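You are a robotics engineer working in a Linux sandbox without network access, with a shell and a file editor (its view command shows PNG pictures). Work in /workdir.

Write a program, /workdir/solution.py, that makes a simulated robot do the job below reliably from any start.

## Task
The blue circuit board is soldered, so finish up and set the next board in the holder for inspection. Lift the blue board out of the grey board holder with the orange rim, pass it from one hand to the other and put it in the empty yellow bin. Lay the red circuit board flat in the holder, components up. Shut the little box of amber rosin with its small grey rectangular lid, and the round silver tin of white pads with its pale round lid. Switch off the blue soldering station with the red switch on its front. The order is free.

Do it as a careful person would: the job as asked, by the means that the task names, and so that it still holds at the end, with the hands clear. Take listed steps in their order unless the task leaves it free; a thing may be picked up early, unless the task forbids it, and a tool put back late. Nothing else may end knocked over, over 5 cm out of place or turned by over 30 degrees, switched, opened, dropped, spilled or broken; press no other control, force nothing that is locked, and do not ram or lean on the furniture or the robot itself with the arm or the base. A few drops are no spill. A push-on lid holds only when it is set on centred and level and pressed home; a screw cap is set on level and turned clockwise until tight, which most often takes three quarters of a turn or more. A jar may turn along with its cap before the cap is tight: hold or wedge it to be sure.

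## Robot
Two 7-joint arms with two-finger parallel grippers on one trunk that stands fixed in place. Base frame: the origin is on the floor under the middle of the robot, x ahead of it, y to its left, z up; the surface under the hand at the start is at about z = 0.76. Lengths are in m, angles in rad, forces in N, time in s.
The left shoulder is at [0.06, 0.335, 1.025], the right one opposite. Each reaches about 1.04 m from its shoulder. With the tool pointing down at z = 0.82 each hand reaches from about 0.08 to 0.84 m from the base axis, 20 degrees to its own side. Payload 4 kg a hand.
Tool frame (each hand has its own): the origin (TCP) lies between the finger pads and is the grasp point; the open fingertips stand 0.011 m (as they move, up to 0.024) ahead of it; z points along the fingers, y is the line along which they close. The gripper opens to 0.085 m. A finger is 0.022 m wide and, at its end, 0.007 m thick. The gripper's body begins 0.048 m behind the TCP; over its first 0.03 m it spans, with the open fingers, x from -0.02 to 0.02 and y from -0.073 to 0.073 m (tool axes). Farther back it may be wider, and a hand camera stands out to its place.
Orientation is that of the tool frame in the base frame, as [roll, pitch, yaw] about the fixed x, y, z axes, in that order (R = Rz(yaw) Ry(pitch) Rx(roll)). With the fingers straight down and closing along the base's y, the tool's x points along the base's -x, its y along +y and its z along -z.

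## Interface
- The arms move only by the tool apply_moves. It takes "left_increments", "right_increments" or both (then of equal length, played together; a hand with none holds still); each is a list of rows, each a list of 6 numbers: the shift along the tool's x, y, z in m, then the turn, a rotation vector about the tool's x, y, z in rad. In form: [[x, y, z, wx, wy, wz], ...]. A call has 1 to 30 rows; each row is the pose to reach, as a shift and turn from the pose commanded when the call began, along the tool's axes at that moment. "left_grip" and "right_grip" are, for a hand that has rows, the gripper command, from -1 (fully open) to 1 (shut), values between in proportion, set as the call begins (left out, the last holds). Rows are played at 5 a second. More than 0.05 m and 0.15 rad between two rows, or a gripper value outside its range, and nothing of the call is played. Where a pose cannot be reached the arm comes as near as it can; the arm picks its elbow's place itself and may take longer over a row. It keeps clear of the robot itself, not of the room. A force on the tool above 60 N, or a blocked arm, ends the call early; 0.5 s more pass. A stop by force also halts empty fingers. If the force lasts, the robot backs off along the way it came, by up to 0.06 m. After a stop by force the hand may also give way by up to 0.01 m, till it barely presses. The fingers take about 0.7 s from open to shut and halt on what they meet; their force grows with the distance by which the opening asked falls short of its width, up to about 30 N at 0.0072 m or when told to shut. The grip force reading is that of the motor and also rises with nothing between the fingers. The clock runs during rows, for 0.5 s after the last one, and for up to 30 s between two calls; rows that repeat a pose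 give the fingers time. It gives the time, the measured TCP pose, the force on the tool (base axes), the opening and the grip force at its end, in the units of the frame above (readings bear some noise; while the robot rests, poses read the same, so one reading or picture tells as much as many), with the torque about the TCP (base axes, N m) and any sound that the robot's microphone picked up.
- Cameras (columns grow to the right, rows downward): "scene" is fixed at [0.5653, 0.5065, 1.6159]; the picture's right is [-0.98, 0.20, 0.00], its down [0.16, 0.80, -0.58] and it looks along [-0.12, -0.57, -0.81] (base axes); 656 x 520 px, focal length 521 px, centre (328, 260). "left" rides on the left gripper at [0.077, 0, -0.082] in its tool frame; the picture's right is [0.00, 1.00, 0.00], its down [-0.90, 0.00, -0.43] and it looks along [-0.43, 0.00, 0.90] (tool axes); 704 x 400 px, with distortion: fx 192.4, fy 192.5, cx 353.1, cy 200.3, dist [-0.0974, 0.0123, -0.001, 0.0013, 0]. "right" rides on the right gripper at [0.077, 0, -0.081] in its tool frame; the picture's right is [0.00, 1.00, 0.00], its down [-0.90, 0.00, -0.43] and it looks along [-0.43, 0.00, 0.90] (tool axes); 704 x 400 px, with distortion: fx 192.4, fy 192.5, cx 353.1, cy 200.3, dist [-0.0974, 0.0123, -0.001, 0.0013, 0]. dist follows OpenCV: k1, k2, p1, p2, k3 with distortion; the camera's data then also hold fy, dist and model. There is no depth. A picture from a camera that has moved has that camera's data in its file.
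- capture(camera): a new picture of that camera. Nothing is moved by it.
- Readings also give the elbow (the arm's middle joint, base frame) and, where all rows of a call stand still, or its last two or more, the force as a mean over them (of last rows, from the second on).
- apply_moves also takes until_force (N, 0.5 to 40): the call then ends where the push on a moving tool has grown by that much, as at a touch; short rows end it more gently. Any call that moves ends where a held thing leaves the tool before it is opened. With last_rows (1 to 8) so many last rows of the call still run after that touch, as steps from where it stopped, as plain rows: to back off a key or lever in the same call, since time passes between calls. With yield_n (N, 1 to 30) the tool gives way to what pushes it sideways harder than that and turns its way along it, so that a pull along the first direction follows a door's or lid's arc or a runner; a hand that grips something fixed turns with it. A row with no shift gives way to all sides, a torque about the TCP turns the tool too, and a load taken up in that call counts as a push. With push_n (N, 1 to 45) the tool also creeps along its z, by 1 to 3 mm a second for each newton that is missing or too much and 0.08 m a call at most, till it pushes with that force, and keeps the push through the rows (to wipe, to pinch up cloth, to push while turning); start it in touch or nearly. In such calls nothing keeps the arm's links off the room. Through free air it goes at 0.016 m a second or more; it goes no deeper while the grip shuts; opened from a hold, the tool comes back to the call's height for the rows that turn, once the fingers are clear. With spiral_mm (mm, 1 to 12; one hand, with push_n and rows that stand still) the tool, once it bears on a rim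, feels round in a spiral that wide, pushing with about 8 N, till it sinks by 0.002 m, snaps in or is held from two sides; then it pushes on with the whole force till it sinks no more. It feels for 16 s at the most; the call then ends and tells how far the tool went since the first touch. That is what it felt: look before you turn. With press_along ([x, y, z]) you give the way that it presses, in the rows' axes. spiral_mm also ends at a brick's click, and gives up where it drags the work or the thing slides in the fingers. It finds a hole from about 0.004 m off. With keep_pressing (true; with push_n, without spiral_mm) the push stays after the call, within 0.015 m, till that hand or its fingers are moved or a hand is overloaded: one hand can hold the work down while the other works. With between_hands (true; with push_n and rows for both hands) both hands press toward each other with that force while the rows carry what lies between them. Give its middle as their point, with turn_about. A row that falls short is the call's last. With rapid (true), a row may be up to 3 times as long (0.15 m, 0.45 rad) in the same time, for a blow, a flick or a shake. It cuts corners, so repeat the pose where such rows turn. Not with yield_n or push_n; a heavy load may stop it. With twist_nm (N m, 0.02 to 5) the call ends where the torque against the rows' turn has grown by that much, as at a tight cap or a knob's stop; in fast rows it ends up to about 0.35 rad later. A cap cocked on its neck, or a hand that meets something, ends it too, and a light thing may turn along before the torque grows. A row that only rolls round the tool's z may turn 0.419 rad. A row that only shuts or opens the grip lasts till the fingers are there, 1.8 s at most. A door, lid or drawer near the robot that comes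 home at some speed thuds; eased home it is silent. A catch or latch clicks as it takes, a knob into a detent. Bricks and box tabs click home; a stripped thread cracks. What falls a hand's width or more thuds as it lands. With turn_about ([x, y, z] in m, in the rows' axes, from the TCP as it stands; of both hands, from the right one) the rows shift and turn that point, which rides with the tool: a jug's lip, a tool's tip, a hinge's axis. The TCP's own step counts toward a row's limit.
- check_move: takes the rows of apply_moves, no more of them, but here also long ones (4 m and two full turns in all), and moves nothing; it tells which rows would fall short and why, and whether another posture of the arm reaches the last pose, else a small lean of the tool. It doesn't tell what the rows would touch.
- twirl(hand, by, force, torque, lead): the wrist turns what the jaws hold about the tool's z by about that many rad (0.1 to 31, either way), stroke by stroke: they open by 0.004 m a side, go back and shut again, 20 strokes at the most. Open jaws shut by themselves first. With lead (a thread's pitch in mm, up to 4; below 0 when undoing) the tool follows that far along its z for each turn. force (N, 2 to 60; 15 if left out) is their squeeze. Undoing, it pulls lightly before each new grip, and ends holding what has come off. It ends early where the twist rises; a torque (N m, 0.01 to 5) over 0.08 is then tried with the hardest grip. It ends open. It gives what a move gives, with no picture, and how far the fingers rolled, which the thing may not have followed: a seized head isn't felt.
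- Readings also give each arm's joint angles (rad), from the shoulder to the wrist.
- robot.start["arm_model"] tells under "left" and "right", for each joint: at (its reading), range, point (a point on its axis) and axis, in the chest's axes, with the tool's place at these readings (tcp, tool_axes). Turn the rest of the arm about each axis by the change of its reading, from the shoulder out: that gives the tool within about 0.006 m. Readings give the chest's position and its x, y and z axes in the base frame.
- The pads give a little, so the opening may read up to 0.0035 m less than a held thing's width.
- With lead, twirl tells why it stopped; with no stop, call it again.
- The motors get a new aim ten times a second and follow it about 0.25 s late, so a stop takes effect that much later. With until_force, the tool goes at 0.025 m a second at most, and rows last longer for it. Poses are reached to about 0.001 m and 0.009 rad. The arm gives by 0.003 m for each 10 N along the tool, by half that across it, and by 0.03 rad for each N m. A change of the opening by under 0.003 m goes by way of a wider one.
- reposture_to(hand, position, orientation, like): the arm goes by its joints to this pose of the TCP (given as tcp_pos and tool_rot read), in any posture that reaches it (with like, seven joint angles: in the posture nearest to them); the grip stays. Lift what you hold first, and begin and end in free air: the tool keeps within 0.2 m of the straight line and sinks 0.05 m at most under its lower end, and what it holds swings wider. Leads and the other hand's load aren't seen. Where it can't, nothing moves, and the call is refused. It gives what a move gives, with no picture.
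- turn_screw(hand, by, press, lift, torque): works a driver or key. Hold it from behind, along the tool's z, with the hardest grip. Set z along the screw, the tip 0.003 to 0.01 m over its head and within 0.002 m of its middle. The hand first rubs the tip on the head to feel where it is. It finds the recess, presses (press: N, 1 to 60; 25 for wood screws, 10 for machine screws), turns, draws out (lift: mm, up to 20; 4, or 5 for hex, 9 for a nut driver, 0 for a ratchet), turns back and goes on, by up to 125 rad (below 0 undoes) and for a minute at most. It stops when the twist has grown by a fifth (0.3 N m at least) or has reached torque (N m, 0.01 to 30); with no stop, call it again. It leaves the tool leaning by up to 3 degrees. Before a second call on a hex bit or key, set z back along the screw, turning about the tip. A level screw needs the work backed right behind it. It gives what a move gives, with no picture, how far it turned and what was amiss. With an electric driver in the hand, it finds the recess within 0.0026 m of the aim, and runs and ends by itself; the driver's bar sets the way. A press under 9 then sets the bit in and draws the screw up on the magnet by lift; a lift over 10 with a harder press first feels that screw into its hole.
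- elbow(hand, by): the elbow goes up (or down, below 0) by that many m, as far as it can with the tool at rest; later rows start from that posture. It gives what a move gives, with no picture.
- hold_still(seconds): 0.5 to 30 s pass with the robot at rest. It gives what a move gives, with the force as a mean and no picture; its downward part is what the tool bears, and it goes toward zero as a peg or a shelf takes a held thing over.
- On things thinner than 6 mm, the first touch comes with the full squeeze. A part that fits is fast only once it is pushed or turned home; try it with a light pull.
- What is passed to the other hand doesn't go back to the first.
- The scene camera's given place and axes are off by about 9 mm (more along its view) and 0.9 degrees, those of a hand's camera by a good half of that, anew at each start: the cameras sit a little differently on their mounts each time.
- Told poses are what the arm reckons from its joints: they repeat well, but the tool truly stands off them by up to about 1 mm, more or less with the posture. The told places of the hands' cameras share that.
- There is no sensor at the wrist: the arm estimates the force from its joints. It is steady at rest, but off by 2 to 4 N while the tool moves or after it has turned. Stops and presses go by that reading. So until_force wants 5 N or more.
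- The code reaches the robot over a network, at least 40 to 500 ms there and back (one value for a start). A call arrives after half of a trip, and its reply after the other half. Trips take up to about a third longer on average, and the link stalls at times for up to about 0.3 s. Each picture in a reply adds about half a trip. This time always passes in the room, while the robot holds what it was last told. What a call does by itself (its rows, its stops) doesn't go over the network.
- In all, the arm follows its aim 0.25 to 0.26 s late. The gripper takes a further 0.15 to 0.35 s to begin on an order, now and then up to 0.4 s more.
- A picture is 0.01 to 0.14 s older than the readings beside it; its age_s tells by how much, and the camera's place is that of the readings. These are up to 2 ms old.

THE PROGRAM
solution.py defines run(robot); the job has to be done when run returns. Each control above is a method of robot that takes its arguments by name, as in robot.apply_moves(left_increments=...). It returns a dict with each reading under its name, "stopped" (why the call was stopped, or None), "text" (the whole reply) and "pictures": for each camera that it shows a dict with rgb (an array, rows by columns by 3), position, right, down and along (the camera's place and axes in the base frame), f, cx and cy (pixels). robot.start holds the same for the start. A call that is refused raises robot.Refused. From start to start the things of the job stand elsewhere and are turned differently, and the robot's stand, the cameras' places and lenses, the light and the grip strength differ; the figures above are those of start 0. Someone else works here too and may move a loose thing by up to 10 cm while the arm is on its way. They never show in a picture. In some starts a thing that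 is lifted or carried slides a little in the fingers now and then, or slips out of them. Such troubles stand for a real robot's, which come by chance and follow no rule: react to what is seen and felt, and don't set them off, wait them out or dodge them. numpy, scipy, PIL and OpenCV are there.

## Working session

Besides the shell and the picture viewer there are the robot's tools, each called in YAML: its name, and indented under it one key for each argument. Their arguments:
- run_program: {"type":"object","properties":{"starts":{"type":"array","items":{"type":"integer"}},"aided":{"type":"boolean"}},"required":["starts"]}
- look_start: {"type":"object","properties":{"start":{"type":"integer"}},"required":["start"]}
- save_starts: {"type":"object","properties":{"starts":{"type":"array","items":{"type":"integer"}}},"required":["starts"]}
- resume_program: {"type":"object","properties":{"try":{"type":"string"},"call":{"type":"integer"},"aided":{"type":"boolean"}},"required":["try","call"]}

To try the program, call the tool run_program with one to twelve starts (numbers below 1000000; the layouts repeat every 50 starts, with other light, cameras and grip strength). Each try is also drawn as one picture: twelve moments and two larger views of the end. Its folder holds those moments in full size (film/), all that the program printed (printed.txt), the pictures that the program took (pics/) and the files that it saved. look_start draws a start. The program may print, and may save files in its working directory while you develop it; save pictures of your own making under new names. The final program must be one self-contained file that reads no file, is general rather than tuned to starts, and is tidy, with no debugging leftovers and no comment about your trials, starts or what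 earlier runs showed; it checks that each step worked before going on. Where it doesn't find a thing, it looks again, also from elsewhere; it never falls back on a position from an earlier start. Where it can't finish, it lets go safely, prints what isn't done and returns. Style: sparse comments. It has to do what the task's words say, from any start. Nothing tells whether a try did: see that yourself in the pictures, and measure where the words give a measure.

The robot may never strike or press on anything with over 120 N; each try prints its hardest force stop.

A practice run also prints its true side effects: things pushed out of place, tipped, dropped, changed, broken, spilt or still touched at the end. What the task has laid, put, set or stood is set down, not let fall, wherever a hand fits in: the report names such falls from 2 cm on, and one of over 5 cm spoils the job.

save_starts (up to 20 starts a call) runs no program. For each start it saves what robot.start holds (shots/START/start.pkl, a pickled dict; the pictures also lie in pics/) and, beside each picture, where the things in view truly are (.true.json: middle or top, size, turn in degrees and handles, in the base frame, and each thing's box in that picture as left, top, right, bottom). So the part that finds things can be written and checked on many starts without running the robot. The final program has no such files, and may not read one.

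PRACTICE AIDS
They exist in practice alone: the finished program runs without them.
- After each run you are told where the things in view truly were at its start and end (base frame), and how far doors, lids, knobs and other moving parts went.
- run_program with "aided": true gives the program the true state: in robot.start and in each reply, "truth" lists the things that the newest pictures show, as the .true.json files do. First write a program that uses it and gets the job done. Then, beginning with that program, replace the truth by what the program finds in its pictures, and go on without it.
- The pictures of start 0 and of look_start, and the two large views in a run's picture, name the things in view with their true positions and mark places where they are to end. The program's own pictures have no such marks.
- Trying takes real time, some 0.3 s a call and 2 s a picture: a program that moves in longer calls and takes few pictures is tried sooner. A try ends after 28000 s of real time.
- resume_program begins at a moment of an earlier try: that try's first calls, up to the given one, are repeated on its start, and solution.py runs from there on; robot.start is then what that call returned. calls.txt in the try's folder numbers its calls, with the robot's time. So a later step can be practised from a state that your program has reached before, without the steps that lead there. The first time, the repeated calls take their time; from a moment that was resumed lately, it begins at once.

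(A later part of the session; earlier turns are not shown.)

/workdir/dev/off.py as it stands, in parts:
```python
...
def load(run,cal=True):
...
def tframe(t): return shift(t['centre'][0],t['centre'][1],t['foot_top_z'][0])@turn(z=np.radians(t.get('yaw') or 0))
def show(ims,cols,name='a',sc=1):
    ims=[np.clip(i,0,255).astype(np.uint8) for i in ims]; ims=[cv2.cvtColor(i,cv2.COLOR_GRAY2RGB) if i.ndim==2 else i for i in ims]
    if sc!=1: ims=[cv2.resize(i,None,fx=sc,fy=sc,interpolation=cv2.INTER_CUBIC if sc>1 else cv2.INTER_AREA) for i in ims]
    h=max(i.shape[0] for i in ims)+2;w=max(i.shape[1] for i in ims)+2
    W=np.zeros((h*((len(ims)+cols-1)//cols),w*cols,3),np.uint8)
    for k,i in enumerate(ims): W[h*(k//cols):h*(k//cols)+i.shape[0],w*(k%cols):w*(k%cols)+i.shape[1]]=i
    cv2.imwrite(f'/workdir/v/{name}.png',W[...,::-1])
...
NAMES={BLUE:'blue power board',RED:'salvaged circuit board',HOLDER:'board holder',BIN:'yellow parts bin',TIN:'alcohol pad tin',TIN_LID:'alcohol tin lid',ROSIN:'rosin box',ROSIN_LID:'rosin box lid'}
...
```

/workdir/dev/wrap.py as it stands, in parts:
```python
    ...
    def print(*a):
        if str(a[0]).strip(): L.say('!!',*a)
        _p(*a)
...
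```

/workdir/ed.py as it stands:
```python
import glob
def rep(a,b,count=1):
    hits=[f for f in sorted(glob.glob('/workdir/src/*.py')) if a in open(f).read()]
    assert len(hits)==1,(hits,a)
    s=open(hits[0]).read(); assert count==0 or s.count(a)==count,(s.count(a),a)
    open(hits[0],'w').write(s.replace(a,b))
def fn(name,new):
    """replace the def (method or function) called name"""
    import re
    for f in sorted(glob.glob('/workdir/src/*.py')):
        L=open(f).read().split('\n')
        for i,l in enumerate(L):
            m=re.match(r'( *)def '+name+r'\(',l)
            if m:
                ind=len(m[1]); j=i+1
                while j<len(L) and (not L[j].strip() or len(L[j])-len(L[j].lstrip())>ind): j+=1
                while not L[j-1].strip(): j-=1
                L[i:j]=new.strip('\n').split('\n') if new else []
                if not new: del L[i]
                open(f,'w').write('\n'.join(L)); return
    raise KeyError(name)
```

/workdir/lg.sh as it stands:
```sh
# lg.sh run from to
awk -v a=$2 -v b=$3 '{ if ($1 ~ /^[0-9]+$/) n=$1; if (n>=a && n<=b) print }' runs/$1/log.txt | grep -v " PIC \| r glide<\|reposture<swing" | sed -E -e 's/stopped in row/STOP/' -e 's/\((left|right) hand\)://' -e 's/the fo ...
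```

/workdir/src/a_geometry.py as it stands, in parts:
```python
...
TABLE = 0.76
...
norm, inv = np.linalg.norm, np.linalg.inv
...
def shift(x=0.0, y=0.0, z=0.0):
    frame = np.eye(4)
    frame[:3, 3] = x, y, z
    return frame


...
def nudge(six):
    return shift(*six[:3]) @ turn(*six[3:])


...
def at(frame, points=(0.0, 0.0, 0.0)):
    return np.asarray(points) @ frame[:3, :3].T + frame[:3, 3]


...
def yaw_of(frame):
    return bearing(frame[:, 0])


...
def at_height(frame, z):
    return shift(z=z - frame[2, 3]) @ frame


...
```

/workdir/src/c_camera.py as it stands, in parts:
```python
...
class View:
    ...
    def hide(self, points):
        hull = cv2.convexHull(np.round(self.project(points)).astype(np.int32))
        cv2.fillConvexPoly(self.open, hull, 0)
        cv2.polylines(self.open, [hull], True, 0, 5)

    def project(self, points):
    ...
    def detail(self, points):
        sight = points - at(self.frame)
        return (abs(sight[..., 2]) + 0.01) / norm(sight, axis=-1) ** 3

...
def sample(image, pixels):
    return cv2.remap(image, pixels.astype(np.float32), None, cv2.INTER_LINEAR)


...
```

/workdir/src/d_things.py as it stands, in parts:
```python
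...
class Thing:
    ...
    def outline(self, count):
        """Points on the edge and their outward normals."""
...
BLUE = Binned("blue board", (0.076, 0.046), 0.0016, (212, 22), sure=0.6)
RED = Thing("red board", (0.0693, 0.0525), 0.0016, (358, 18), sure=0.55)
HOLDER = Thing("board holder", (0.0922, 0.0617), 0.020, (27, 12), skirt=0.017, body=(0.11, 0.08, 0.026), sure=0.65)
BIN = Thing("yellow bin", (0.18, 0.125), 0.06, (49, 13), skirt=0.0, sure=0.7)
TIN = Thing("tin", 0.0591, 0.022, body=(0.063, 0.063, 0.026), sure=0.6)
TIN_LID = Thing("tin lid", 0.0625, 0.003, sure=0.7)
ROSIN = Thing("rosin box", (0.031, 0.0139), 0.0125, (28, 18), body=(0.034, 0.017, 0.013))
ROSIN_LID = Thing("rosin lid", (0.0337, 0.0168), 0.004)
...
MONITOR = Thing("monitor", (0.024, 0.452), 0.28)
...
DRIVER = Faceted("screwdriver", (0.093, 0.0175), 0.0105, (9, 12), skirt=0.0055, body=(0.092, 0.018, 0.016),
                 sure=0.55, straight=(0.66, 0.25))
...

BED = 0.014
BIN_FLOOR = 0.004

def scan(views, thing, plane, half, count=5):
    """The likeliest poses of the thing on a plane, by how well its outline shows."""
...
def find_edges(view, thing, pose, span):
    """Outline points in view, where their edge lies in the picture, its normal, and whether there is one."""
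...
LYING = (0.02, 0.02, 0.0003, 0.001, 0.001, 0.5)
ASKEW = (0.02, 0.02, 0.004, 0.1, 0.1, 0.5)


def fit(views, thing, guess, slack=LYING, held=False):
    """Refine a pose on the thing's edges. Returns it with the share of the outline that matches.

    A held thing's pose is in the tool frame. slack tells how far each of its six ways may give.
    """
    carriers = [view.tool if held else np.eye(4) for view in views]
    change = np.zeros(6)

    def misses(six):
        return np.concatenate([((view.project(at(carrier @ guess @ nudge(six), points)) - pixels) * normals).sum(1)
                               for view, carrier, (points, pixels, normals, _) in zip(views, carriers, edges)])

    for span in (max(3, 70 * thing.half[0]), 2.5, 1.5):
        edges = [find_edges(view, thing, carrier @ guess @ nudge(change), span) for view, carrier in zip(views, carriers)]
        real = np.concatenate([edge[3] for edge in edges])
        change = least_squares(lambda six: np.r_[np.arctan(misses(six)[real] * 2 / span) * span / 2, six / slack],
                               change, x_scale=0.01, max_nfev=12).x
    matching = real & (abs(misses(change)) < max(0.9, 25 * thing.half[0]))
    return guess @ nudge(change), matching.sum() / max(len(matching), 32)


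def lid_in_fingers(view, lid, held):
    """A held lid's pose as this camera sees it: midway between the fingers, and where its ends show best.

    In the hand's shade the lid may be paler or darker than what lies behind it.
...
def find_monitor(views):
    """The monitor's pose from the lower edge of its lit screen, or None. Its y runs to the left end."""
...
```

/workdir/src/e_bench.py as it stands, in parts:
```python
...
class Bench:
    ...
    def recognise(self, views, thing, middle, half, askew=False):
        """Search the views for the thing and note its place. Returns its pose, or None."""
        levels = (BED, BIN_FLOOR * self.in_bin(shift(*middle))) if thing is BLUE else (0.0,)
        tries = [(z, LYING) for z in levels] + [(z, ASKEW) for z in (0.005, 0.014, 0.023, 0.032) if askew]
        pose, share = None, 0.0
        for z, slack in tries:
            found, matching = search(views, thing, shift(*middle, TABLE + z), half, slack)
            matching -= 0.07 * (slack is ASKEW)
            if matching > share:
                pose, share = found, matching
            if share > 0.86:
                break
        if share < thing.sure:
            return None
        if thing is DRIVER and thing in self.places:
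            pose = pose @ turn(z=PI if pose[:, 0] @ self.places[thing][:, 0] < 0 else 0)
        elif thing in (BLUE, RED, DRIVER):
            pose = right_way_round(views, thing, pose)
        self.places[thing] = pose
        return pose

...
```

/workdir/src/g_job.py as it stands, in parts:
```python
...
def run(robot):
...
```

```bash
cd /workdir && cp -r src /tmp/src_bak6 && python3 - <<'E'
from ed import *
fn('best_views','''
def best_views(views, pose):
    """The views that show the pose best. They are all one hand's, as the two arms never quite agree."""
    def worth(view):
        return view.detail(at(pose)) * sample(view.open, view.project(at(pose))[None, None])[0, 0]
    ranked = sorted(views, key=worth)
    return max(([view for view in ranked if view.hand.side == side][-3:] for side in ("left", "right")),
               key=lambda some: (sum(map(worth, some)), len(some)))
''')
E
cat > dev/t21.py <<'E'
exec(open('/workdir/dev/off.py').read())
import multiprocessing as mp
NAMES[DRIVER]='cross screwdriver'
def one(run):
    try: V=load(run)
    except Exception as e: return run+' '+str(e)
    S=V[:16]; T=S[-1].s['truth']; out=run[5:].ljust(14)
    for thing in (HOLDER,BLUE,RED,BIN,TIN,TIN_LID,ROSIN,ROSIN_LID,DRIVER):
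        c=np.array(T[NAMES[thing]]['centre'][:2]) if NAMES[thing] in T else np.zeros(2)
        fits=[fit(best_views(S,g),thing,g) for g in scan(S,thing,shift(.6,.02,TABLE+BED*(thing is BLUE)),np.array((.42,.58)))]
        good=[(s,r) for r,(p,s) in enumerate(fits) if norm(at(p)[:2]-c)<(.03 if thing is DRIVER else .008)]
        bad=[s for p,s in fits if norm(at(p)[:2]-c)>=(.03 if thing is DRIVER else .008)]
        g=max(good+[(0,9)])
        out+=' |%3d%s %2d'%(g[0]*100,' abcdefghi'[g[1]],min(99,100*max(bad+[0])))
    return out
print(' '*14,'HOLDER    BLUE     RED      BIN      TIN      TINLID   ROSIN    ROSLID   DRIVER')
with mp.Pool(2) as P:
    for o in P.imap(one,[r for a in sys.argv[1:] for r in sorted(glob.glob('runs/0%s*'%a))]): print(o,flush=True)
E
time python3 dev/t21.py 27 28 29 30
```

```text
               HOLDER    BLUE     RED      BIN      TIN      TINLID   ROSIN    ROSLID   DRIVER
027_start10    |100  55 | 97  56 | 87   0 |100   0 | 69  42 |100  31 |100  54 |100  66 |  0i 83
027_start11    |100  53 | 97  67 | 83  30 |100  51 | 79  46 | 97  35 |100  61 |100  63 |  0i 93
027_start14    |100  57 | 97  67 | 88   0 |100   0 | 98  50 |100  26 |100  52 |100  69 |  0i 93
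027_start15    |100  52 | 95  32 | 86   0 |100  49 | 77  43 | 93  77 | 89  48 |100  44 |  0i 86
027_start16    |100  50 | 96  65 | 86   0 |100  51 | 92  48 |100  39 | 99  56 |100  60 |  0i 93
027_start17    |100  52 | 97  57 | 89  32 |100  49 | 92  50 | 98  27 | 92  57 |100  66 |  0i 88
027_start20    |100  55 | 95  56 | 81   0 |100  35 | 74  45 | 84  26 |100  51 |100  73 |  0i 92
027_start3     |100  50 | 97  52 | 75   0 |100  51 | 73  50 | 96  29 |100  54 |100  65 |  0i 94
027_start6     |100  49 | 92  38 | 80   0 |100  43 | 77  40 | 98  37 | 98  48 |100  53 |  0i 79
027_start7     |100  49 | 97  57 | 80   0 |100  47 | 92  45 |100  40 |100  56 |100  69 |  0i 86
028_start18    |100  56 | 97  52 | 86  32 |100   0 | 87  43 |100  51 | 92  61 |100  63 |  0i 96
028_start22    |100  48 | 98  49 | 77  25 |100   0 | 70  51 | 97  30 |100  51 |100  66 |  0i 97
028_start23    |100  49 | 96  52 | 83  22 |100   0 | 79  50 | 95  24 |100  64 |100  73 |  0i 98
028_start24    |100  53 | 96  63 | 85  52 |100  48 | 99  46 |100  43 |100  60 |100  90 |  0i 88
028_start25    |100  51 | 96  66 | 83  47 |100   0 | 98  42 |100  45 |100  60 |100  60 |  0i 78
028_start27    |100  56 | 97  65 | 88   0 |100  42 | 94  51 |100  32 | 98  57 |100  60 |  0i 99
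028_start28    |100  46 |100  53 | 91   0 |100  51 | 80  42 | 97  30 |100  44 |100  53 |  0i 78
028_start29    |100  56 | 93  67 | 67   0 |100  49 | 92  44 |100  42 |100  48 |100  66 | 82  45
028_start31    |100  52 | 94  40 | 86   0 | 99   0 | 84  40 | 97  30 |100  49 |100  61 |  0i 90
028_start32    |100  45 | 97  75 | 82  21 |100  44 | 84  50 | 95  34 | 98  50 |100  64 |  0i 88
028_start36    |100  47 | 97  66 | 83   0 |100  45 | 98  46 |100  25 |100  49 |100  65 |  0i 87
029_start12    |100  51 | 97  59 | 82   0 | 98   0 | 89  50 |100  39 |  0i 60 |100  68 |  0i 90
029_start21    |100  54 | 93  64 | 89   0 |100  51 | 98  48 |100  42 |  0i 54 |100  67 |  0i 91
029_start25    |100  53 | 96  67 | 84   0 | 94   0 |100  41 |100  45 |100  58 |100  65 |  0i 81
029_start30    |100  52 | 98  55 | 87  34 |100   0 | 97  43 | 97  36 |  0i 46 |100  60 |  0i 81
029_start34    |100  53 | 97  52 | 80  35 |100  52 | 99  44 |100  34 | 99  54 |100  61 |  0i 75
029_start35    |100  52 | 95  60 | 76   0 |100  49 | 81  57 | 97  46 |100  57 |100  58 |  0i 90
029_start37    |100  48 | 95  67 | 73   0 |100   0 | 98  51 |100  33 |100  54 |100  71 |  0i 99
029_start38    | 95  51 | 91  57 | 76  36 |100   0 | 66  54 | 87  40 |  0i 60 |100  67 | 81  42
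029_start39    |  0i 36 | 72  58 | 94  35 |100  56 | 84  43 | 96  21 |100  55 |100  64 |  0i 84
029_start5     |100  56 | 96  56 | 88  32 |100  50 | 90  47 | 95  31 |  0i 50 |100  68 |  0i 83
029_start9     |100  53 | 97  54 | 91   0 |100   0 | 88  53 | 98  39 |  0i 57 |100  66 |  0i 81
030_start117   |100  57 | 96  52 | 91  21 |100  48 | 97  51 |100  29 |100  64 |100  67 |  0i 96
030_start21    |100  53 | 95  63 | 89   0 |100  50 | 85  48 | 91  42 |  0i 52 |100  69 |  0i 91
030_start59    |100  48 | 96  60 | 71  33 |100  62 | 59  41 | 92  28 |  0i 62 |100  62 |  0i 92
030_start62    |100  51 | 95  63 | 79   0 |100   0 | 94  47 |100  43 |  0i 50 |100  63 |  0i 85
030_start63    |100  51 | 98  65 | 92  28 |100  52 | 96  47 |100  35 |100  70 |100  60 |  0i 97
030_start71    |100  50 | 96  66 | 82   0 |100  52 | 79  40 | 97  34 |  0i 53 |100  68 |  0i 84
030_start74    |100  50 | 98  61 | 85   0 |100   0 | 99  45 |100  41 |100  59 |100  70 |  0i 85
030_start76    |100  50 | 96  51 | 78   0 |100  45 | 76  47 |100  39 | 97  43 |100  65 |  0i 82
030_start77    |100  50 | 96  70 | 82   0 |100  43 | 60  46 | 87  33 |100a 64 |100  54 |  0i 94
030_start81    |100  49 | 96  38 | 88   0 | 99   0 | 89  42 | 95  32 |100  55 |100  48 |  0i 90
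030_start86    |100  50 | 99  58 | 86   0 |100  41 |100  48 |100  24 |100  58 |100  69 |  0i 92
030_start88    |100  57 | 93  66 | 88   0 |100  57 |100  40 | 99  33 |  0i 54 |100  50 | 86  28
real	9m4.490s
user	17m24.526s
sys	0m15.949s
```

```bash
cd /workdir && cat > dev/t22.py <<'E'
exec(open('/workdir/dev/off.py').read())
ims=[]
for run in sys.argv[1:]:
    V=load('runs/'+run); S=V[:16]; T=S[-1].s['truth']; thing=TIN
    p=at_height(tframe(T[NAMES[thing]]),TABLE); B=best_views(S,p); f,sh=fit(B,thing,p)
    print(run,sh,(at(f-p)*1000).round(1),[(v.cam,v.n,round(fit([v],thing,p)[1],2),(at(fit([v],thing,p)[0]-p)*1000).round(1)) for v in B])
    for v in B:
        c=v.project(at(p,(0,0,.02))).astype(int); im=np.pad(v.rgb*(.5+.5*v.open[...,None]),((200,200),(200,200),(0,0)))[c[1]+145:c[1]+255,c[0]+145:c[0]+255]
        im=cv2.resize(im,None,fx=4,fy=4,interpolation=cv2.INTER_CUBIC)
        pts,pix,nor,real=find_edges(v,thing,f,1.5); m=((v.project(at(f,pts))-pix)*nor).sum(1)
        for q,r,mm in zip(pix,real,m): cv2.circle(im,tuple(((q-c+55+.5)*4).astype(int).tolist()),2,(0,0,255) if not r else (0,255,0) if abs(mm)<.9 else (255,0,0),-1)
        ims.append(im)
show(ims,3)
E
python3 dev/t22.py 030_start59 030_start77; head -90 runs/029_start39/log.txt | grep '##' | cut -c1-150; grep -c . runs/029_start39/log.txt;  grep '## rec board holder' runs/029_start39/log.txt | cut -c1-150
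```

```text
030_start59 0.6024096385542169 [ 0.5 -0.9 -0. ] [('left', 57, np.float64(0.84), array([1.1, 0.6, 0.1])), ('left', 60, np.float64(0.95), array([ 0.3, -1.5,  0.2])), ('left', 54, np.float64(0.81), array([-0.2, -0.2,  0.2]))]
030_start77 0.5677083333333334 [ 0.1  0.7 -0.2] [('left', 64, np.float64(0.97), array([1. , 0.3, 0.2])), ('left', 61, np.float64(1.0), array([-1.2, -0.4,  0.1])), ('left', 81, np.float64(0.73), array([0.6, 2.3, 0.1]))]
  ## rec soldering station 813.4 170.1 760.2 yaw 179.9 tilt 0.0  shares [0.64]
  ## rec board holder NONE [0.37]
  ## rec blue board 580.5 118.8 774.3 yaw -90.3 tilt 0.0 ERR 0.5 -1.2 0.8 yaw -0.3 truetilt 0 shares [0.73, 0.59, 0.47, 0.37, 0.42]
  ## rec red board 376.9 24.5 760.0 yaw -148.8 tilt 0.0 ERR 0.9 -0.5 0.5 yaw 0.2 truetilt 0 shares [0.8, 0.36]
  ## rec yellow bin 304.1 430.9 759.7 yaw 90.1 tilt 0.0 ERR 4.1 -0.1 -0.3 yaw 0.1 truetilt 0 shares [1.0, 0.51, 0.49, 0.51, 0.56]
  ## rec tin 443.2 168.8 759.8 yaw 0.0 tilt 0.0 ERR 1.3 -1.2 0.3 yaw 0.0 truetilt 0 shares [0.85, 0.46, 0.32, 0.42, 0.44]
  ## rec tin lid 321.0 119.3 760.0 yaw 4.9 tilt 0.0 ERR 1.0 -0.7 0.5 yaw 0.0 truetilt 0 shares [0.77, 0.21, 0.22, 0.2, 0.18]
  ## rec rosin box 643.2 -249.9 760.0 yaw 51.8 tilt 0.0 ERR 0.2 0.1 0.5 yaw -0.2 truetilt 0 shares [1.0, 0.52, 0.55, 0.46, 0.45]
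  ## rec rosin lid 589.7 -230.0 760.0 yaw 90.0 tilt 0.0 ERR -0.3 0.0 0.0 yaw -0.0 truetilt 0 shares [1.0, 0.64, 0.28, 0.4, 0.48]
  ## rec carton 698.7 -119.0 760.4 yaw 82.3 tilt 0.0  shares [0.69, 0.56, 0.19, 0.37, 0.26]
  ## rec screwdriver 679.6 78.2 759.9 yaw 83.2 tilt 0.0 ERR -3.4 -31.8 -0.1 yaw 1.2 truetilt 0 shares [0.84, 0.31]
  ## rec ashtray 719.4 -311.3 760.5 yaw 0.1 tilt 0.0  shares [0.87, 0.21, 0.21, 0.14, 0.21]
506
  ## rec board holder NONE [0.37]
  ## rec board holder NONE [0.4, 0.36, 0.25, 0.7, 0.44, 0.72, 0.41, 0.44, 0.59, 0.25, 0.4, 0.25, 0.57, 0.46, 0.53, 0.19]
  ## rec board holder 578.7 117.6 763.3 yaw 90.2 tilt 0.9 ERR -1.4 -2.6 3.3 yaw 0.2 truetilt 0 shares [0.77, 0.59, 0.56, 0.46, 0.49, 1.0, 0.75, 0.58]
  ## rec board holder 581.1 118.3 760.4 yaw 90.5 tilt 0.0 ERR 1.1 -1.7 0.4 yaw 0.5 truetilt 0 shares [0.87]
  ## rec board holder 581.5 117.6 763.3 yaw 89.9 tilt 1.8 ERR 1.2 -2.2 3.2 yaw -0.1 truetilt 0 shares [0.62, 0.52, 0.32, 0.9, 0.58, 0.9, 0.72, 0.52]
```

View /workdir/v/a.png

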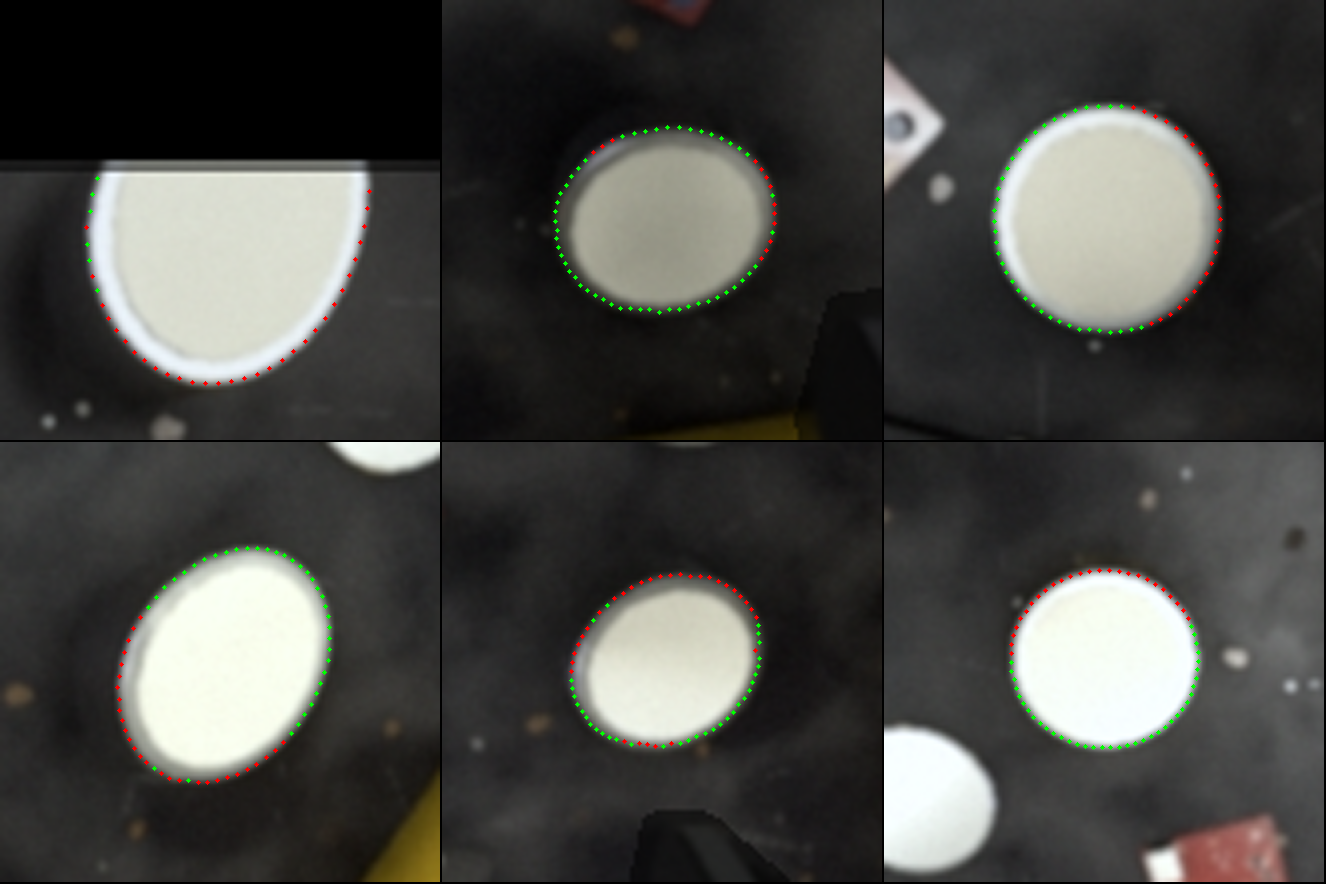

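```bash
cd /workdir && sed -i 's/thing=TIN$/thing=globals()[sys.argv[1]]/; s/sys.argv\[1:\]/sys.argv[2:]/' dev/t22.py && sed -i 's/\[c\[1\]+145:c\[1\]+255,c\[0\]+145:c\[0\]+255\]/[c[1]+200-H:c[1]+200+H,c[0]+200-H:c[0]+200+H]/; s/fx=4,fy=4/fx=220\/H,fy=220\/H/; s/(q-c+55+.5)\*4/(q-c+H+.5)*220\/H/; s/^ims=\[\]/ims=[]; H=int(os.environ.get("H",55))/' dev/t22.py && H=80 python3 dev/t22.py HOLDER 029_start39; python3 - <<'E'
exec(open('/workdir/dev/off.py').read())
V=load('runs/029_start39'); S=V[:16]; T=S[-1].s['truth']
p=at_height(tframe(T[NAMES[HOLDER]]),TABLE); print(T[NAMES[HOLDER]])
for v in S:
    q=at(p,HOLDER.outline(16)[0]*.97+(0,0,.02)); c=sample(v.rgb,v.project(q)[None]); h=cv2.cvtColor(c,cv2.COLOR_RGB2HSV)[0]
    print(v.cam,v.n,np.median(h,0).round(2),np.median(c[0],0).round())
E
```

```text
029_start39 0.5833333333333334 [ 0.5 -0.2  0.1] [('left', 70, np.float64(0.55), array([ 0.8,  0.9, -0. ])), ('left', 57, np.float64(0.77), array([-0.5, -0.6,  0. ])), ('left', 63, np.float64(0.5), array([0.1, 0.4, 0. ]))]
{'name': 'board holder', 'centre': [0.58, 0.12, 0.77], 'size': [0.11, 0.08, 0.02], 'yaw': -90.0, 'tilt': 0, 'foot_top_z': [0.76, 0.78]}
right 14 [ 29.04   0.58 209.72] [210. 144.  83.]
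right 17 [ 28.52   0.71 193.53] [194. 123.  63.]
right 20 [0. 0. 0.] [0. 0. 0.]
right 24 [0. 0. 0.] [0. 0. 0.]
right 27 [0. 0. 0.] [0. 0. 0.]
right 31 [ 26.84   0.72 156.19] [156.  92.  46.]
right 34 [ 29.8    0.64 183.46] [183. 126.  69.]
right 38 [ 28.98   0.58 194.86] [195. 134.  73.]
left 51 [ 48.46   0.32 235.2 ] [235. 225. 160.]
left 54 [ 49.35   0.41 231.32] [231. 215. 139.]
left 57 [ 38.95   0.49 235.8 ] [236. 195. 122.]
left 60 [ 55.71   0.43 217.34] [217. 192. 126.]
left 63 [ 53.2    0.36 239.98] [239. 230. 155.]
left 67 [ 42.91   0.42 237.99] [238. 205. 139.]
left 70 [ 56.95   0.37 244.38] [243. 238. 151.]
left 74 [ 58.07   0.31 242.07] [241. 239. 166.]
```

View /workdir/v/a.png

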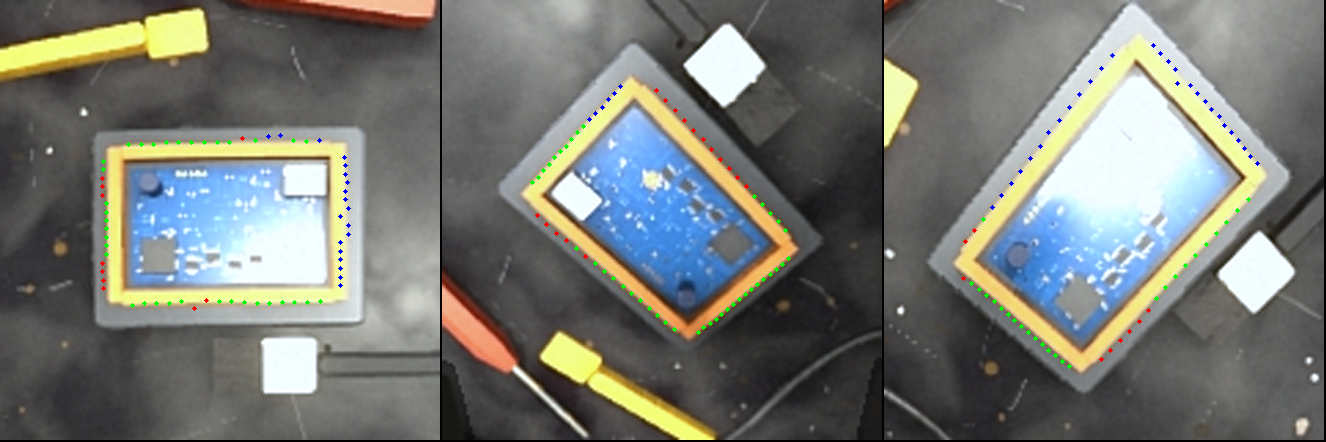

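```bash
cd /workdir && python3 - <<'E'
from ed import *
fn('fit','''
def fit(views, thing, guess, slack=LYING, held=False):
    """Refine a pose on the thing's edges. Returns it with the share of the outline that matches.

    A held thing's pose is in the tool frame. slack tells how far each of its six ways may give.
    """
    carriers = [view.tool if held else np.eye(4) for view in views]
    change = np.zeros(6)

    def misses(six):
        return [((view.project(at(carrier @ guess @ nudge(six), points)) - pixels) * normals).sum(1)[real]
                for view, carrier, (points, pixels, normals, real) in zip(views, carriers, edges)]

    def cost(six):
        return np.r_[np.arctan(np.concatenate(misses(six)) * 2 / span) * span / 2, six / slack]

    for span in (max(3, 70 * thing.half[0]), 2.5, 1.5):
        edges = [find_edges(view, thing, carrier @ guess @ nudge(change), span) for view, carrier in zip(views, carriers)]
        change = least_squares(cost, change, x_scale=0.01, max_nfev=12).x
    errors = VIEW_ERRORS if len(views) > 1 else np.zeros((1, 2))
    matching = sum((abs(miss + errors @ normals[real].T) < max(0.9, 25 * thing.half[0])).sum(1).max()
                   for miss, (_, _, normals, real) in zip(misses(change), edges))
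    return guess @ nudge(change), matching / max(sum(len(edge[0]) for edge in edges), 32)
''')
rep('''ASKEW = (0.02, 0.02, 0.004, 0.1, 0.1, 0.5)
''','''ASKEW = (0.02, 0.02, 0.004, 0.1, 0.1, 0.5)
VIEW_ERRORS = np.array(list(itertools.product((-1.2, -0.6, 0, 0.6, 1.2), repeat=2)))
''')
rep('0.020, (27, 12), skirt','0.020, (40, 26), skirt')
E
cat > dev/t21.py <<'E'
exec(open('/workdir/dev/off.py').read())
import multiprocessing as mp
NAMES[DRIVER]='cross screwdriver'
def one(run):
    try: V=load(run)
    except Exception as e: return run+' '+str(e)
    S=V[:16]; T=S[-1].s['truth']; out=run[5:].ljust(14); cf=run+'/cand.pkl'; C=pickle.load(open(cf,'rb')) if os.path.exists(cf) else {}; R=[]
    for thing in (HOLDER,BLUE,RED,BIN,TIN,TIN_LID,ROSIN,ROSIN_LID,DRIVER):
        c=np.array(T[NAMES[thing]]['centre'][:2]) if NAMES[thing] in T else np.zeros(2); k=(thing.name,thing.hue)
        if k not in C: C[k]=scan(S,thing,shift(.6,.02,TABLE+BED*(thing is BLUE)),np.array((.42,.58)))
        fits=[fit(best_views(S,g),thing,g) for g in C[k]]; lim=.04 if thing is DRIVER else .008
        good=[(s,r) for r,(p,s) in enumerate(fits) if norm(at(p)[:2]-c)<lim]
        bad=[s for p,s in fits if norm(at(p)[:2]-c)>=lim]
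        g=max(good+[(0,9)]); R.append((g[0] or np.nan,max(bad+[0])))
        out+=' |%3d%s %2d'%(g[0]*100,' abcdefghi'[g[1]],min(99,100*max(bad+[0])))
    pickle.dump(C,open(cf,'wb'))
    return out,R
print(' '*14,'HOLDER    BLUE     RED      BIN      TIN      TINLID   ROSIN    ROSLID   DRIVER'); A=[]
with mp.Pool(2) as P:
    for o,R in P.imap(one,[r for a in sys.argv[1:] for r in sorted(glob.glob('runs/0%s*'%a))]):
        A.append(R)
        if os.environ.get('V'): print(o,flush=True)
A=np.array(A); print('missing',np.isnan(A[...,0]).sum(0)); print('good\n',np.sort(A[...,0],0)[:4].round(2)); print('bad\n',np.sort(A[...,1],0)[-4:].round(2))
E
time python3 dev/t21.py 27 28 29 30
```

```text
               HOLDER    BLUE     RED      BIN      TIN      TINLID   ROSIN    ROSLID   DRIVER
missing [ 0  0  0  0  0  0 11  0  0]
good
 [[0.95 0.81 0.8  0.99 0.82 0.96 0.93 1.   0.88]
 [1.   0.94 0.81 0.99 0.86 0.97 0.93 1.   0.88]
 [1.   0.95 0.82 1.   0.87 0.97 0.99 1.   0.89]
 [1.   0.96 0.82 1.   0.87 0.97 0.99 1.   0.89]]
bad
 [[0.69 0.72 0.46 0.54 0.57 0.54 0.76 0.77 0.59]
 [0.69 0.72 0.47 0.56 0.59 0.57 0.76 0.79 0.65]
 [0.7  0.73 0.49 0.57 0.63 0.64 0.77 0.81 0.65]
 [0.78 0.78 0.58 0.63 0.65 0.8  0.78 0.91 0.68]]
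real	8m18.437s
user	15m52.815s
sys	0m18.068s
```

```bash
cd /workdir && python3 - <<'E'
from ed import *
rep('''    errors = VIEW_ERRORS if len(views) > 1 else np.zeros((1, 2))
    matching = sum((abs(miss + errors @ normals[real].T) < max(0.9, 25 * thing.half[0])).sum(1).max()
                   for miss, (_, _, normals, real) in zip(misses(change), edges))
    return guess @ nudge(change), matching / max(sum(len(edge[0]) for edge in edges), 32)
''','''    matching = shown = 0
    for miss, (_, _, normals, real) in zip(misses(change), edges):
        counts = (abs(miss + VIEW_ERRORS @ normals[real].T) < max(0.9, 25 * thing.half[0])).sum(1)
        matching += (counts - 0.1 * len(real) * VIEW_ERRORS.any(1)).max()
        shown += len(real)
    return guess @ nudge(change), matching / max(shown, 32)
''')
rep('''repeat=2)))


def fit''','''repeat=2)))  # pixels by which a whole view may be off


def fit''')
rep('''BED = 0.014
''','''CARRIED = (BLUE, RED, TIN_LID, ROSIN_LID, ROSIN, DRIVER)
BED = 0.014
''')
rep('''0.023, 0.032) if askew]''','''0.023, 0.032) if askew and thing in CARRIED]''')
E
time python3 dev/t21.py 27 28 29 30; sh lg.sh 030_start59 545 680 150 | grep -v "r move<lay\|take_posture" | head -70
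```

```text
               HOLDER    BLUE     RED      BIN      TIN      TINLID   ROSIN    ROSLID   DRIVER
missing [ 0  0  0  0  0  0 11  0  0]
good
 [[0.94 0.75 0.77 0.96 0.72 0.89 0.92 1.   0.81]
 [0.98 0.92 0.78 0.99 0.77 0.9  0.92 1.   0.81]
 [1.   0.92 0.78 0.99 0.79 0.9  0.96 1.   0.83]
 [1.   0.93 0.78 0.99 0.8  0.93 0.98 1.   0.83]]
bad
 [[0.63 0.68 0.41 0.53 0.54 0.48 0.69 0.74 0.56]
 [0.64 0.68 0.42 0.56 0.54 0.52 0.71 0.74 0.58]
 [0.66 0.71 0.47 0.57 0.55 0.54 0.71 0.75 0.6 ]
 [0.74 0.76 0.53 0.63 0.57 0.78 0.72 0.91 0.65]]
550 882s r move<travel<glide 566.0 -151.7 809.0 | -1.15 -0.08 F 0.5 -1.2 -0.3 w 18.4 q 1.5 1.4 1.0 2.3 -0.2 -0.7 -1.3
552 886s r move<glide<peer 596.4 -154.0 809.3 | -1.15 -0.08 F 0.7 -0.2 -0.5 w 18.4 q 1.4 1.4 1.0 2.3 -0.1 -0.7 -1.2
555 892s r move<glide<peer 613.5 -65.0 808.8 | -1.15 -0.08 F 0.0 -0.8 -0.7 w 18.4 q 1.5 1.4 1.1 2.0 -0.2 -0.4 -1.2
  ## rec rosin box NONE [0.32]
558 899s r move<glide<peer 776.8 -34.0 808.9 | -1.15 -0.08 F 2.2 0.2 -1.6 w 18.4 q 1.2 1.4 1.1 1.5 -0.2 -0.1 -1.1
561 904s r move<glide<peer 826.8 -38.2 809.1 | -1.15 -0.08 F 1.5 0.2 -0.1 w 18.4 q 1.1 1.4 1.1 1.3 -0.2 -0.1 -1.1
  ## rec rosin box 843.2 -297.6 759.9 yaw 82.3 tilt 0.0 ERR -3.8 0.4 0.4 yaw -0.7 tt 0 shares [1.0, 0.27, 0.32, 0.32]
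564 911s r move<glide<peer 677.7 -25.5 809.1 | -1.15 -0.08 F 1.5 -0.2 0.0 w 18.4 q 1.4 1.4 1.1 1.8 -0.2 -0.2 -1.2
565 914s r rise<untwist<travel 677.3 -25.3 889.7 | -1.15 -0.08 F 1.6 -0.5 -1.4 w 18.4 q 1.4 1.2 1.1 1.8 -0.1 -0.1 -1.1
566 920s r untwist<travel<inspect 479.5 -167.2 1019.4 | -1.15 -0.08 F 1.4 -1.7 -0.5 w 18.4 q 2.0 0.6 1.5 2.5 -0.6 -0.4 -0.2
575 935s r move<travel<inspect 586.9 -284.5 889.9 | -0.00 0.00 F 0.5 1.5 1.3 w 85.3 q 0.1 0.7 0.0 1.4 0.0 1.0 -0.1
578 938s r move<travel<inspect 587.1 -344.6 889.7 | -0.00 0.00 F 0.9 1.6 2.0 w 85.3 q -0.0 0.7 0.0 1.5 -0.0 1.0 0.0
  ## rec ashtray 667.0 -311.1 759.9 yaw -10.5 tilt 0.0  shares [0.89, 0.48, 0.48, 0.35, 0.43]
582 946s r move<swing<travel 601.2 -305.4 890.2 | -1.15 -0.08 F 1.0 -0.8 -1.6 w 85.3 q 0.4 0.8 0.3 2.5 -0.2 -1.2 -0.3
583 948s r move<travel<move_ashtray 601.2 -305.4 799.6 | 3.13 -1.15 -0.08 F 0.4 -0.5 -0.9 w 85.3 q 0.4 1.1 0.3 2.4 -0.2 -1.4 -0.3
584 952s r feel<move_ashtray<fetch_rosin 660.9 -310.4 800.2 | -1.15 -0.08 F 0.9 0.8 -0.7 w 85.3 q 0.4 1.1 0.3 2.2 -0.2 -1.2 -0.3
585 954s r grip<move_ashtray<fetch_rosin 660.8 -310.4 800.0 | 3.13 -1.15 -0.08 F 1.0 1.0 -0.1 w 68.7 q 0.4 1.1 0.3 2.2 -0.2 -1.2 -0.3
586 958s r move_ashtray<fetch_rosin<shut_rosin 662.8 -388.2 803.4 | -1.15 -0.08 F 0.4 1.0 -0.2 w 68.0 q 0.2 1.1 0.4 2.2 0.1 -1.3 -0.3
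587 959s r feel<land<move_ashtray 663.0 -388.6 800.0 | -1.15 -0.08 F -0.5 0.8 -0.8 w 68.0 q 0.2 1.1 0.4 2.2 0.1 -1.3 -0.3
588 961s r grip<move_ashtray<fetch_rosin 663.0 -388.6 800.0 | -1.15 -0.08 F -0.4 0.3 -0.5 w 85.3 q 0.2 1.1 0.4 2.2 0.1 -1.3 -0.3
589 964s r move<move_ashtray<fetch_rosin 592.8 -383.0 800.3 | -1.15 -0.08 F 0.6 0.2 -0.8 w 85.3 q 0.2 1.1 0.3 2.5 0.0 -1.6 -0.3
590 965s r rise<travel<inspect 592.7 -382.5 889.9 | -1.15 -0.08 F 0.6 -0.8 -0.8 w 85.3 q 0.2 0.8 0.4 2.5 0.1 -1.3 -0.3
591 967s r move<swing<travel 591.3 -372.7 889.8 | 3.11 -0.77 -0.04 F -1.2 -0.1 -1.0 w 85.3 q 0.3 0.5 0.5 2.3 0.6 -0.4 -0.6
592 969s r move<swing<travel 590.4 -362.0 890.1 | 3.12 -0.38 -0.02 F -1.1 1.5 -0.8 w 85.3 q -0.4 0.5 -0.6 1.9 0.7 0.5 -0.6
593 971s r move<swing<travel 589.5 -351.4 889.8 | 0.00 -0.00 F -1.7 0.5 1.4 w 85.3 q -0.3 0.7 -0.5 1.4 0.4 1.1 -0.2
594 972s r move<travel<inspect 589.5 -351.4 890.1 | 0.00 -0.00 F -1.5 0.1 1.5 w 85.3 q -0.3 0.7 -0.5 1.4 0.4 1.1 -0.2
597 976s r move<travel<inspect 589.0 -411.6 890.1 | 0.00 0.00 F -0.7 0.3 -0.8 w 85.3 q -0.2 0.7 -0.0 1.4 0.0 1.1 0.1
  ## rec ashtray 670.5 -388.9 760.0 yaw -10.4 tilt 0.0  shares [0.93, 0.24, 0.52, 0.21, 0.45]
604 987s r move<travel<glide 555.6 -87.8 809.0 | -1.15 1.44 F -0.2 -3.5 -1.1 w 85.3 q -0.7 1.5 -1.2 1.8 0.1 0.4 1.7
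606 991s r move<glide<scoop 559.3 -57.8 809.0 | -1.15 1.44 F -0.4 -2.0 -2.1 w 85.3 q -0.7 1.5 -1.2 1.8 0.1 0.3 1.6
607 994s r grip<scoop<borrow_driver 559.3 -57.8 809.0 | -1.15 1.44 F -0.2 -1.9 -2.2 w 30.3 q -0.7 1.5 -1.2 1.8 0.1 0.3 1.6
  ## rec screwdriver 625.6 77.3 760.1 yaw 82.1 tilt 0.0 ERR -7.4 -32.7 0.1 yaw 0.1 tt 0 shares [0.75, 0.69, 0.42, 0.38, 0.28]
610 999s r move<glide<scoop 612.4 -16.6 809.2 | -1.15 1.44 F -1.2 -2.9 -1.5 w 30.3 q -0.5 1.5 -1.2 1.6 0.1 0.4 1.6
611 1000s r grip<scoop<borrow_driver 612.4 -16.6 809.2 | -1.15 1.44 F -1.5 -2.7 -1.4 w 30.3 q -0.5 1.5 -1.2 1.6 0.1 0.4 1.6
  ## rec screwdriver 625.3 78.6 760.1 yaw 82.1 tilt 0.0 ERR -7.7 -31.4 0.1 yaw 0.1 tt 0 shares [0.94, 0.33, 0.19, 0.09, 0.35]
613 1002s r grip<scoop<borrow_driver 612.4 -16.6 809.2 | -1.15 1.44 F -1.4 -2.7 -1.3 w 30.3 q -0.5 1.5 -1.2 1.6 0.1 0.4 1.6
615 1007s r move<glide<scoop 618.0 26.3 787.0 | -1.15 1.44 F 0.1 -1.7 -2.5 w 30.3 q -0.4 1.6 -1.2 1.5 0.1 0.3 1.6
616 1009s r feel<scoop<borrow_driver 618.9 34.4 780.9 | -1.15 1.44 F -0.1 -0.5 1.9 w 30.3 q -0.4 1.6 -1.2 1.5 0.1 0.3 1.6
617 1011s r grip<scoop<borrow_driver 618.8 34.3 781.0 | -1.15 1.44 F -0.1 -0.7 1.6 w 18.0 q -0.4 1.6 -1.2 1.5 0.1 0.3 1.6
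618 1012s r move<scoop<borrow_driver 617.8 22.7 789.2 | -1.15 1.44 F 0.5 0.4 0.9 w 18.0 q -0.4 1.6 -1.2 1.5 0.1 0.3 1.6
621 1025s r move<glide<rake 684.2 -283.9 801.8 | -3.13 -1.10 -0.24 F -5.4 -0.5 2.0 w 18.0 q -0.5 1.6 -1.3 2.1 -0.3 -1.7 1.2
622 1027s r move<rake<fetch_rosin 705.4 -287.9 800.7 | -1.01 -0.24 F -4.1 4.5 1.4 w 18.0 q -0.5 1.6 -1.3 2.0 -0.5 -1.6 1.3
623 1028s r move<rake<fetch_rosin 705.4 -288.0 801.0 | -1.01 -0.23 F -8.3 4.9 0.2 w 18.0 q -0.5 1.6 -1.3 2.0 -0.5 -1.6 1.3
624 1033s r move<rake<fetch_rosin 729.1 -220.3 804.2 | -1.02 -0.24 F 0.1 -0.2 1.7 w 18.0 q -0.3 1.6 -1.3 1.8 -0.5 -1.6 1.3
625 1034s r move<rake<fetch_rosin 725.1 -218.5 801.7 | -1.02 -0.24 F 0.5 0.6 1.9 w 18.0 q -0.3 1.6 -1.3 1.8 -0.5 -1.6 1.3
626 1036s r move<rake<fetch_rosin 722.0 -231.4 802.0 | -1.02 -0.24 F -1.1 1.2 2.0 w 18.0 q -0.3 1.6 -1.3 1.9 -0.5 -1.6 1.3
627 1038s r move<rake<fetch_rosin 700.3 -225.6 801.3 | -1.11 -0.24 F 0.7 1.1 1.3 w 18.0 q -0.3 1.6 -1.3 1.9 -0.4 -1.7 1.2
629 1044s r move<glide<peer 596.7 -154.1 809.3 | -1.16 -0.08 F 0.3 0.1 2.7 w 18.0 q -0.0 1.5 -1.0 2.2 -0.5 -1.9 0.8
632 1050s r move<glide<peer 613.9 -65.7 809.1 | 3.13 -1.16 -0.08 F 0.0 0.3 2.2 w 18.0 q 0.2 1.4 -0.9 2.0 -0.7 -1.8 0.7
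  ## rec rosin box NONE None
635 1057s r move<glide<peer 777.3 -34.4 810.1 | 3.13 -1.16 -0.08 F -1.2 -0.8 1.4 w 18.0 q 0.2 1.4 -0.9 1.5 -0.6 -1.3 1.0
638 1062s r move<glide<peer 827.2 -38.3 810.3 | 3.13 -1.16 -0.08 F 0.0 0.4 2.5 w 18.0 q 0.2 1.4 -0.9 1.3 -0.6 -1.2 1.1
  ## rec rosin box NONE [0.33, 0.3]
641 1069s r move<glide<peer 677.8 -25.9 809.4 | 3.13 -1.16 -0.08 F 1.0 1.3 2.0 w 18.0 q 0.2 1.4 -0.9 1.7 -0.7 -1.6 0.9
!! shut the rosin box: the rosin box did not follow the screwdriver
643 1080s r move<glide<lay_down 618.8 34.4 793.4 | -3.12 -1.15 1.42 F -0.2 -1.0 0.5 w 15.6 q -0.4 1.8 -1.6 1.5 1.1 0.6 0.8
644 1082s r feel<land<lay_down 618.6 34.4 787.1 | -3.12 -1.15 1.42 F 0.0 -0.1 0.5 w 15.6 q -0.4 1.9 -1.6 1.5 1.1 0.6 0.8 STOP 9  touch
645 1084s r feel<land<lay_down 618.6 34.4 787.0 | -3.13 -1.16 1.42 F -0.3 0.4 1.1 w 15.6 q -0.5 1.9 -1.6 1.5 1.1 0.5 0.8 STOP 6  touch
646 1086s r grip<let_go<lay_down 618.5 35.2 787.1 | -1.15 1.43 F 0.2 -0.3 0.1 w 26.5 q -0.4 1.8 -1.6 1.5 1.1 0.5 0.8
647 1087s r let_go<lay_down<return_driver 618.5 35.2 817.1 | -1.15 1.43 F -1.2 1.7 0.4 w 26.5 q -0.4 1.8 -1.6 1.5 1.1 0.5 0.8
648 1089s r grip<peer<shut_rosin 618.5 35.3 817.0 | -1.15 1.43 F -1.4 1.7 0.9 w 18.4 q -0.4 1.8 -1.6 1.5 1.1 0.5 0.8
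649 1090s r rise<untwist<travel 617.9 35.5 890.6 | -1.15 1.43 F 0.2 1.0 2.2 w 18.4 q -0.4 1.7 -1.6 1.5 1.1 0.6 0.7
650 1094s r untwist<travel<glide 479.6 -166.5 1020.9 | 3.13 -1.15 1.45 F -0.7 2.4 0.0 w 18.4 q -1.0 1.5 -1.9 1.9 0.8 0.8 0.6
660 1115s r move<travel<glide 566.6 -151.9 809.2 | -1.15 -0.08 F -0.7 2.9 1.9 w 18.4 q 1.5 1.4 1.0 2.3 -0.2 -0.7 -1.3
662 1119s r move<glide<peer 596.2 -153.9 809.3 | -1.15 -0.08 F -1.5 3.0 3.4 w 18.4 q 1.4 1.4 1.1 2.3 -0.1 -0.7 -1.3
665 1125s r move<glide<peer 614.1 -65.5 809.1 | -1.15 -0.08 F -2.2 2.1 1.6 w 18.4 q 1.5 1.4 1.1 2.0 -0.2 -0.4 -1.2
  ## rec rosin box NONE [0.61, 0.45]
668 1132s r move<glide<peer 776.7 -33.9 809.4 | -1.15 -0.09 F -1.1 2.6 2.1 w 18.4 q 1.2 1.4 1.1 1.5 -0.2 -0.1 -1.1
671 1138s r move<glide<peer 826.7 -38.7 809.5 | -1.15 -0.09 F -0.7 2.2 2.5 w 18.4 q 1.1 1.4 1.1 1.3 -0.1 -0.1 -1.1
  ## rec rosin box NONE [0.28, 0.73, 0.37, 0.45]
real	1m52.446s
user	3m25.998s
sys	0m7.674s
```

```bash
cd /workdir && cat > dev/t20.py <<'E'
exec(open('/workdir/dev/off.py').read())
V=load('runs/030_start59'); ims=[]
M=find_monitor(V[:16]); print(at(M@shift(-MONITOR.half[0],MONITOR.half[1])),yaw_of(M))
for v in V:
    if v.n in (553,556,559,562,630,633,639,672):
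        T=v.s['truth'][NAMES[ROSIN]]; p=at_height(tframe(T),TABLE)
        for y in np.linspace(-0.95, 0.95, 20):
            block = np.array(list(itertools.product((-1, 1), (y - 0.05, y + 0.05), (0, 0.04, 0.1))))
            v.hide(at(M, block * (*MONITOR.half, 1)))
        c=v.project(at(p)).astype(int); print(v.n,T['centre'],T['yaw'],fit([v],ROSIN,p)[1],at(v.frame).round(3))
        im=255*(v.rgb/255)**.5; im[...,2]+=60*(1-v.open)
        im=np.pad(im,((200,200),(200,200),(0,0)))[c[1]+160:c[1]+240,c[0]+160:c[0]+240]; ims.append(im)
show(ims,4,sc=4)
E
python3 dev/t20.py
```

```text
[ 0.74995253 -0.11677942  0.81      ] -0.08499273572699696
553 [0.847, -0.298, 0.766] -97.0 0.0 [ 0.548 -0.146  0.907]
556 [0.847, -0.298, 0.766] -97.0 0.0 [ 0.565 -0.057  0.907]
559 [0.847, -0.298, 0.766] -97.0 0.0 [ 0.729 -0.026  0.907]
562 [0.847, -0.298, 0.766] -97.0 1.0 [ 0.779 -0.03   0.907]
630 [0.847, -0.298, 0.766] -97.0 0.0 [ 0.548 -0.146  0.907]
633 [0.847, -0.298, 0.766] -97.0 0.0 [ 0.565 -0.057  0.907]
639 [0.847, -0.298, 0.766] -97.0 0.046875 [ 0.779 -0.03   0.908]
672 [0.847, -0.298, 0.766] -97.0 0.03125 [ 0.779 -0.03   0.908]
```

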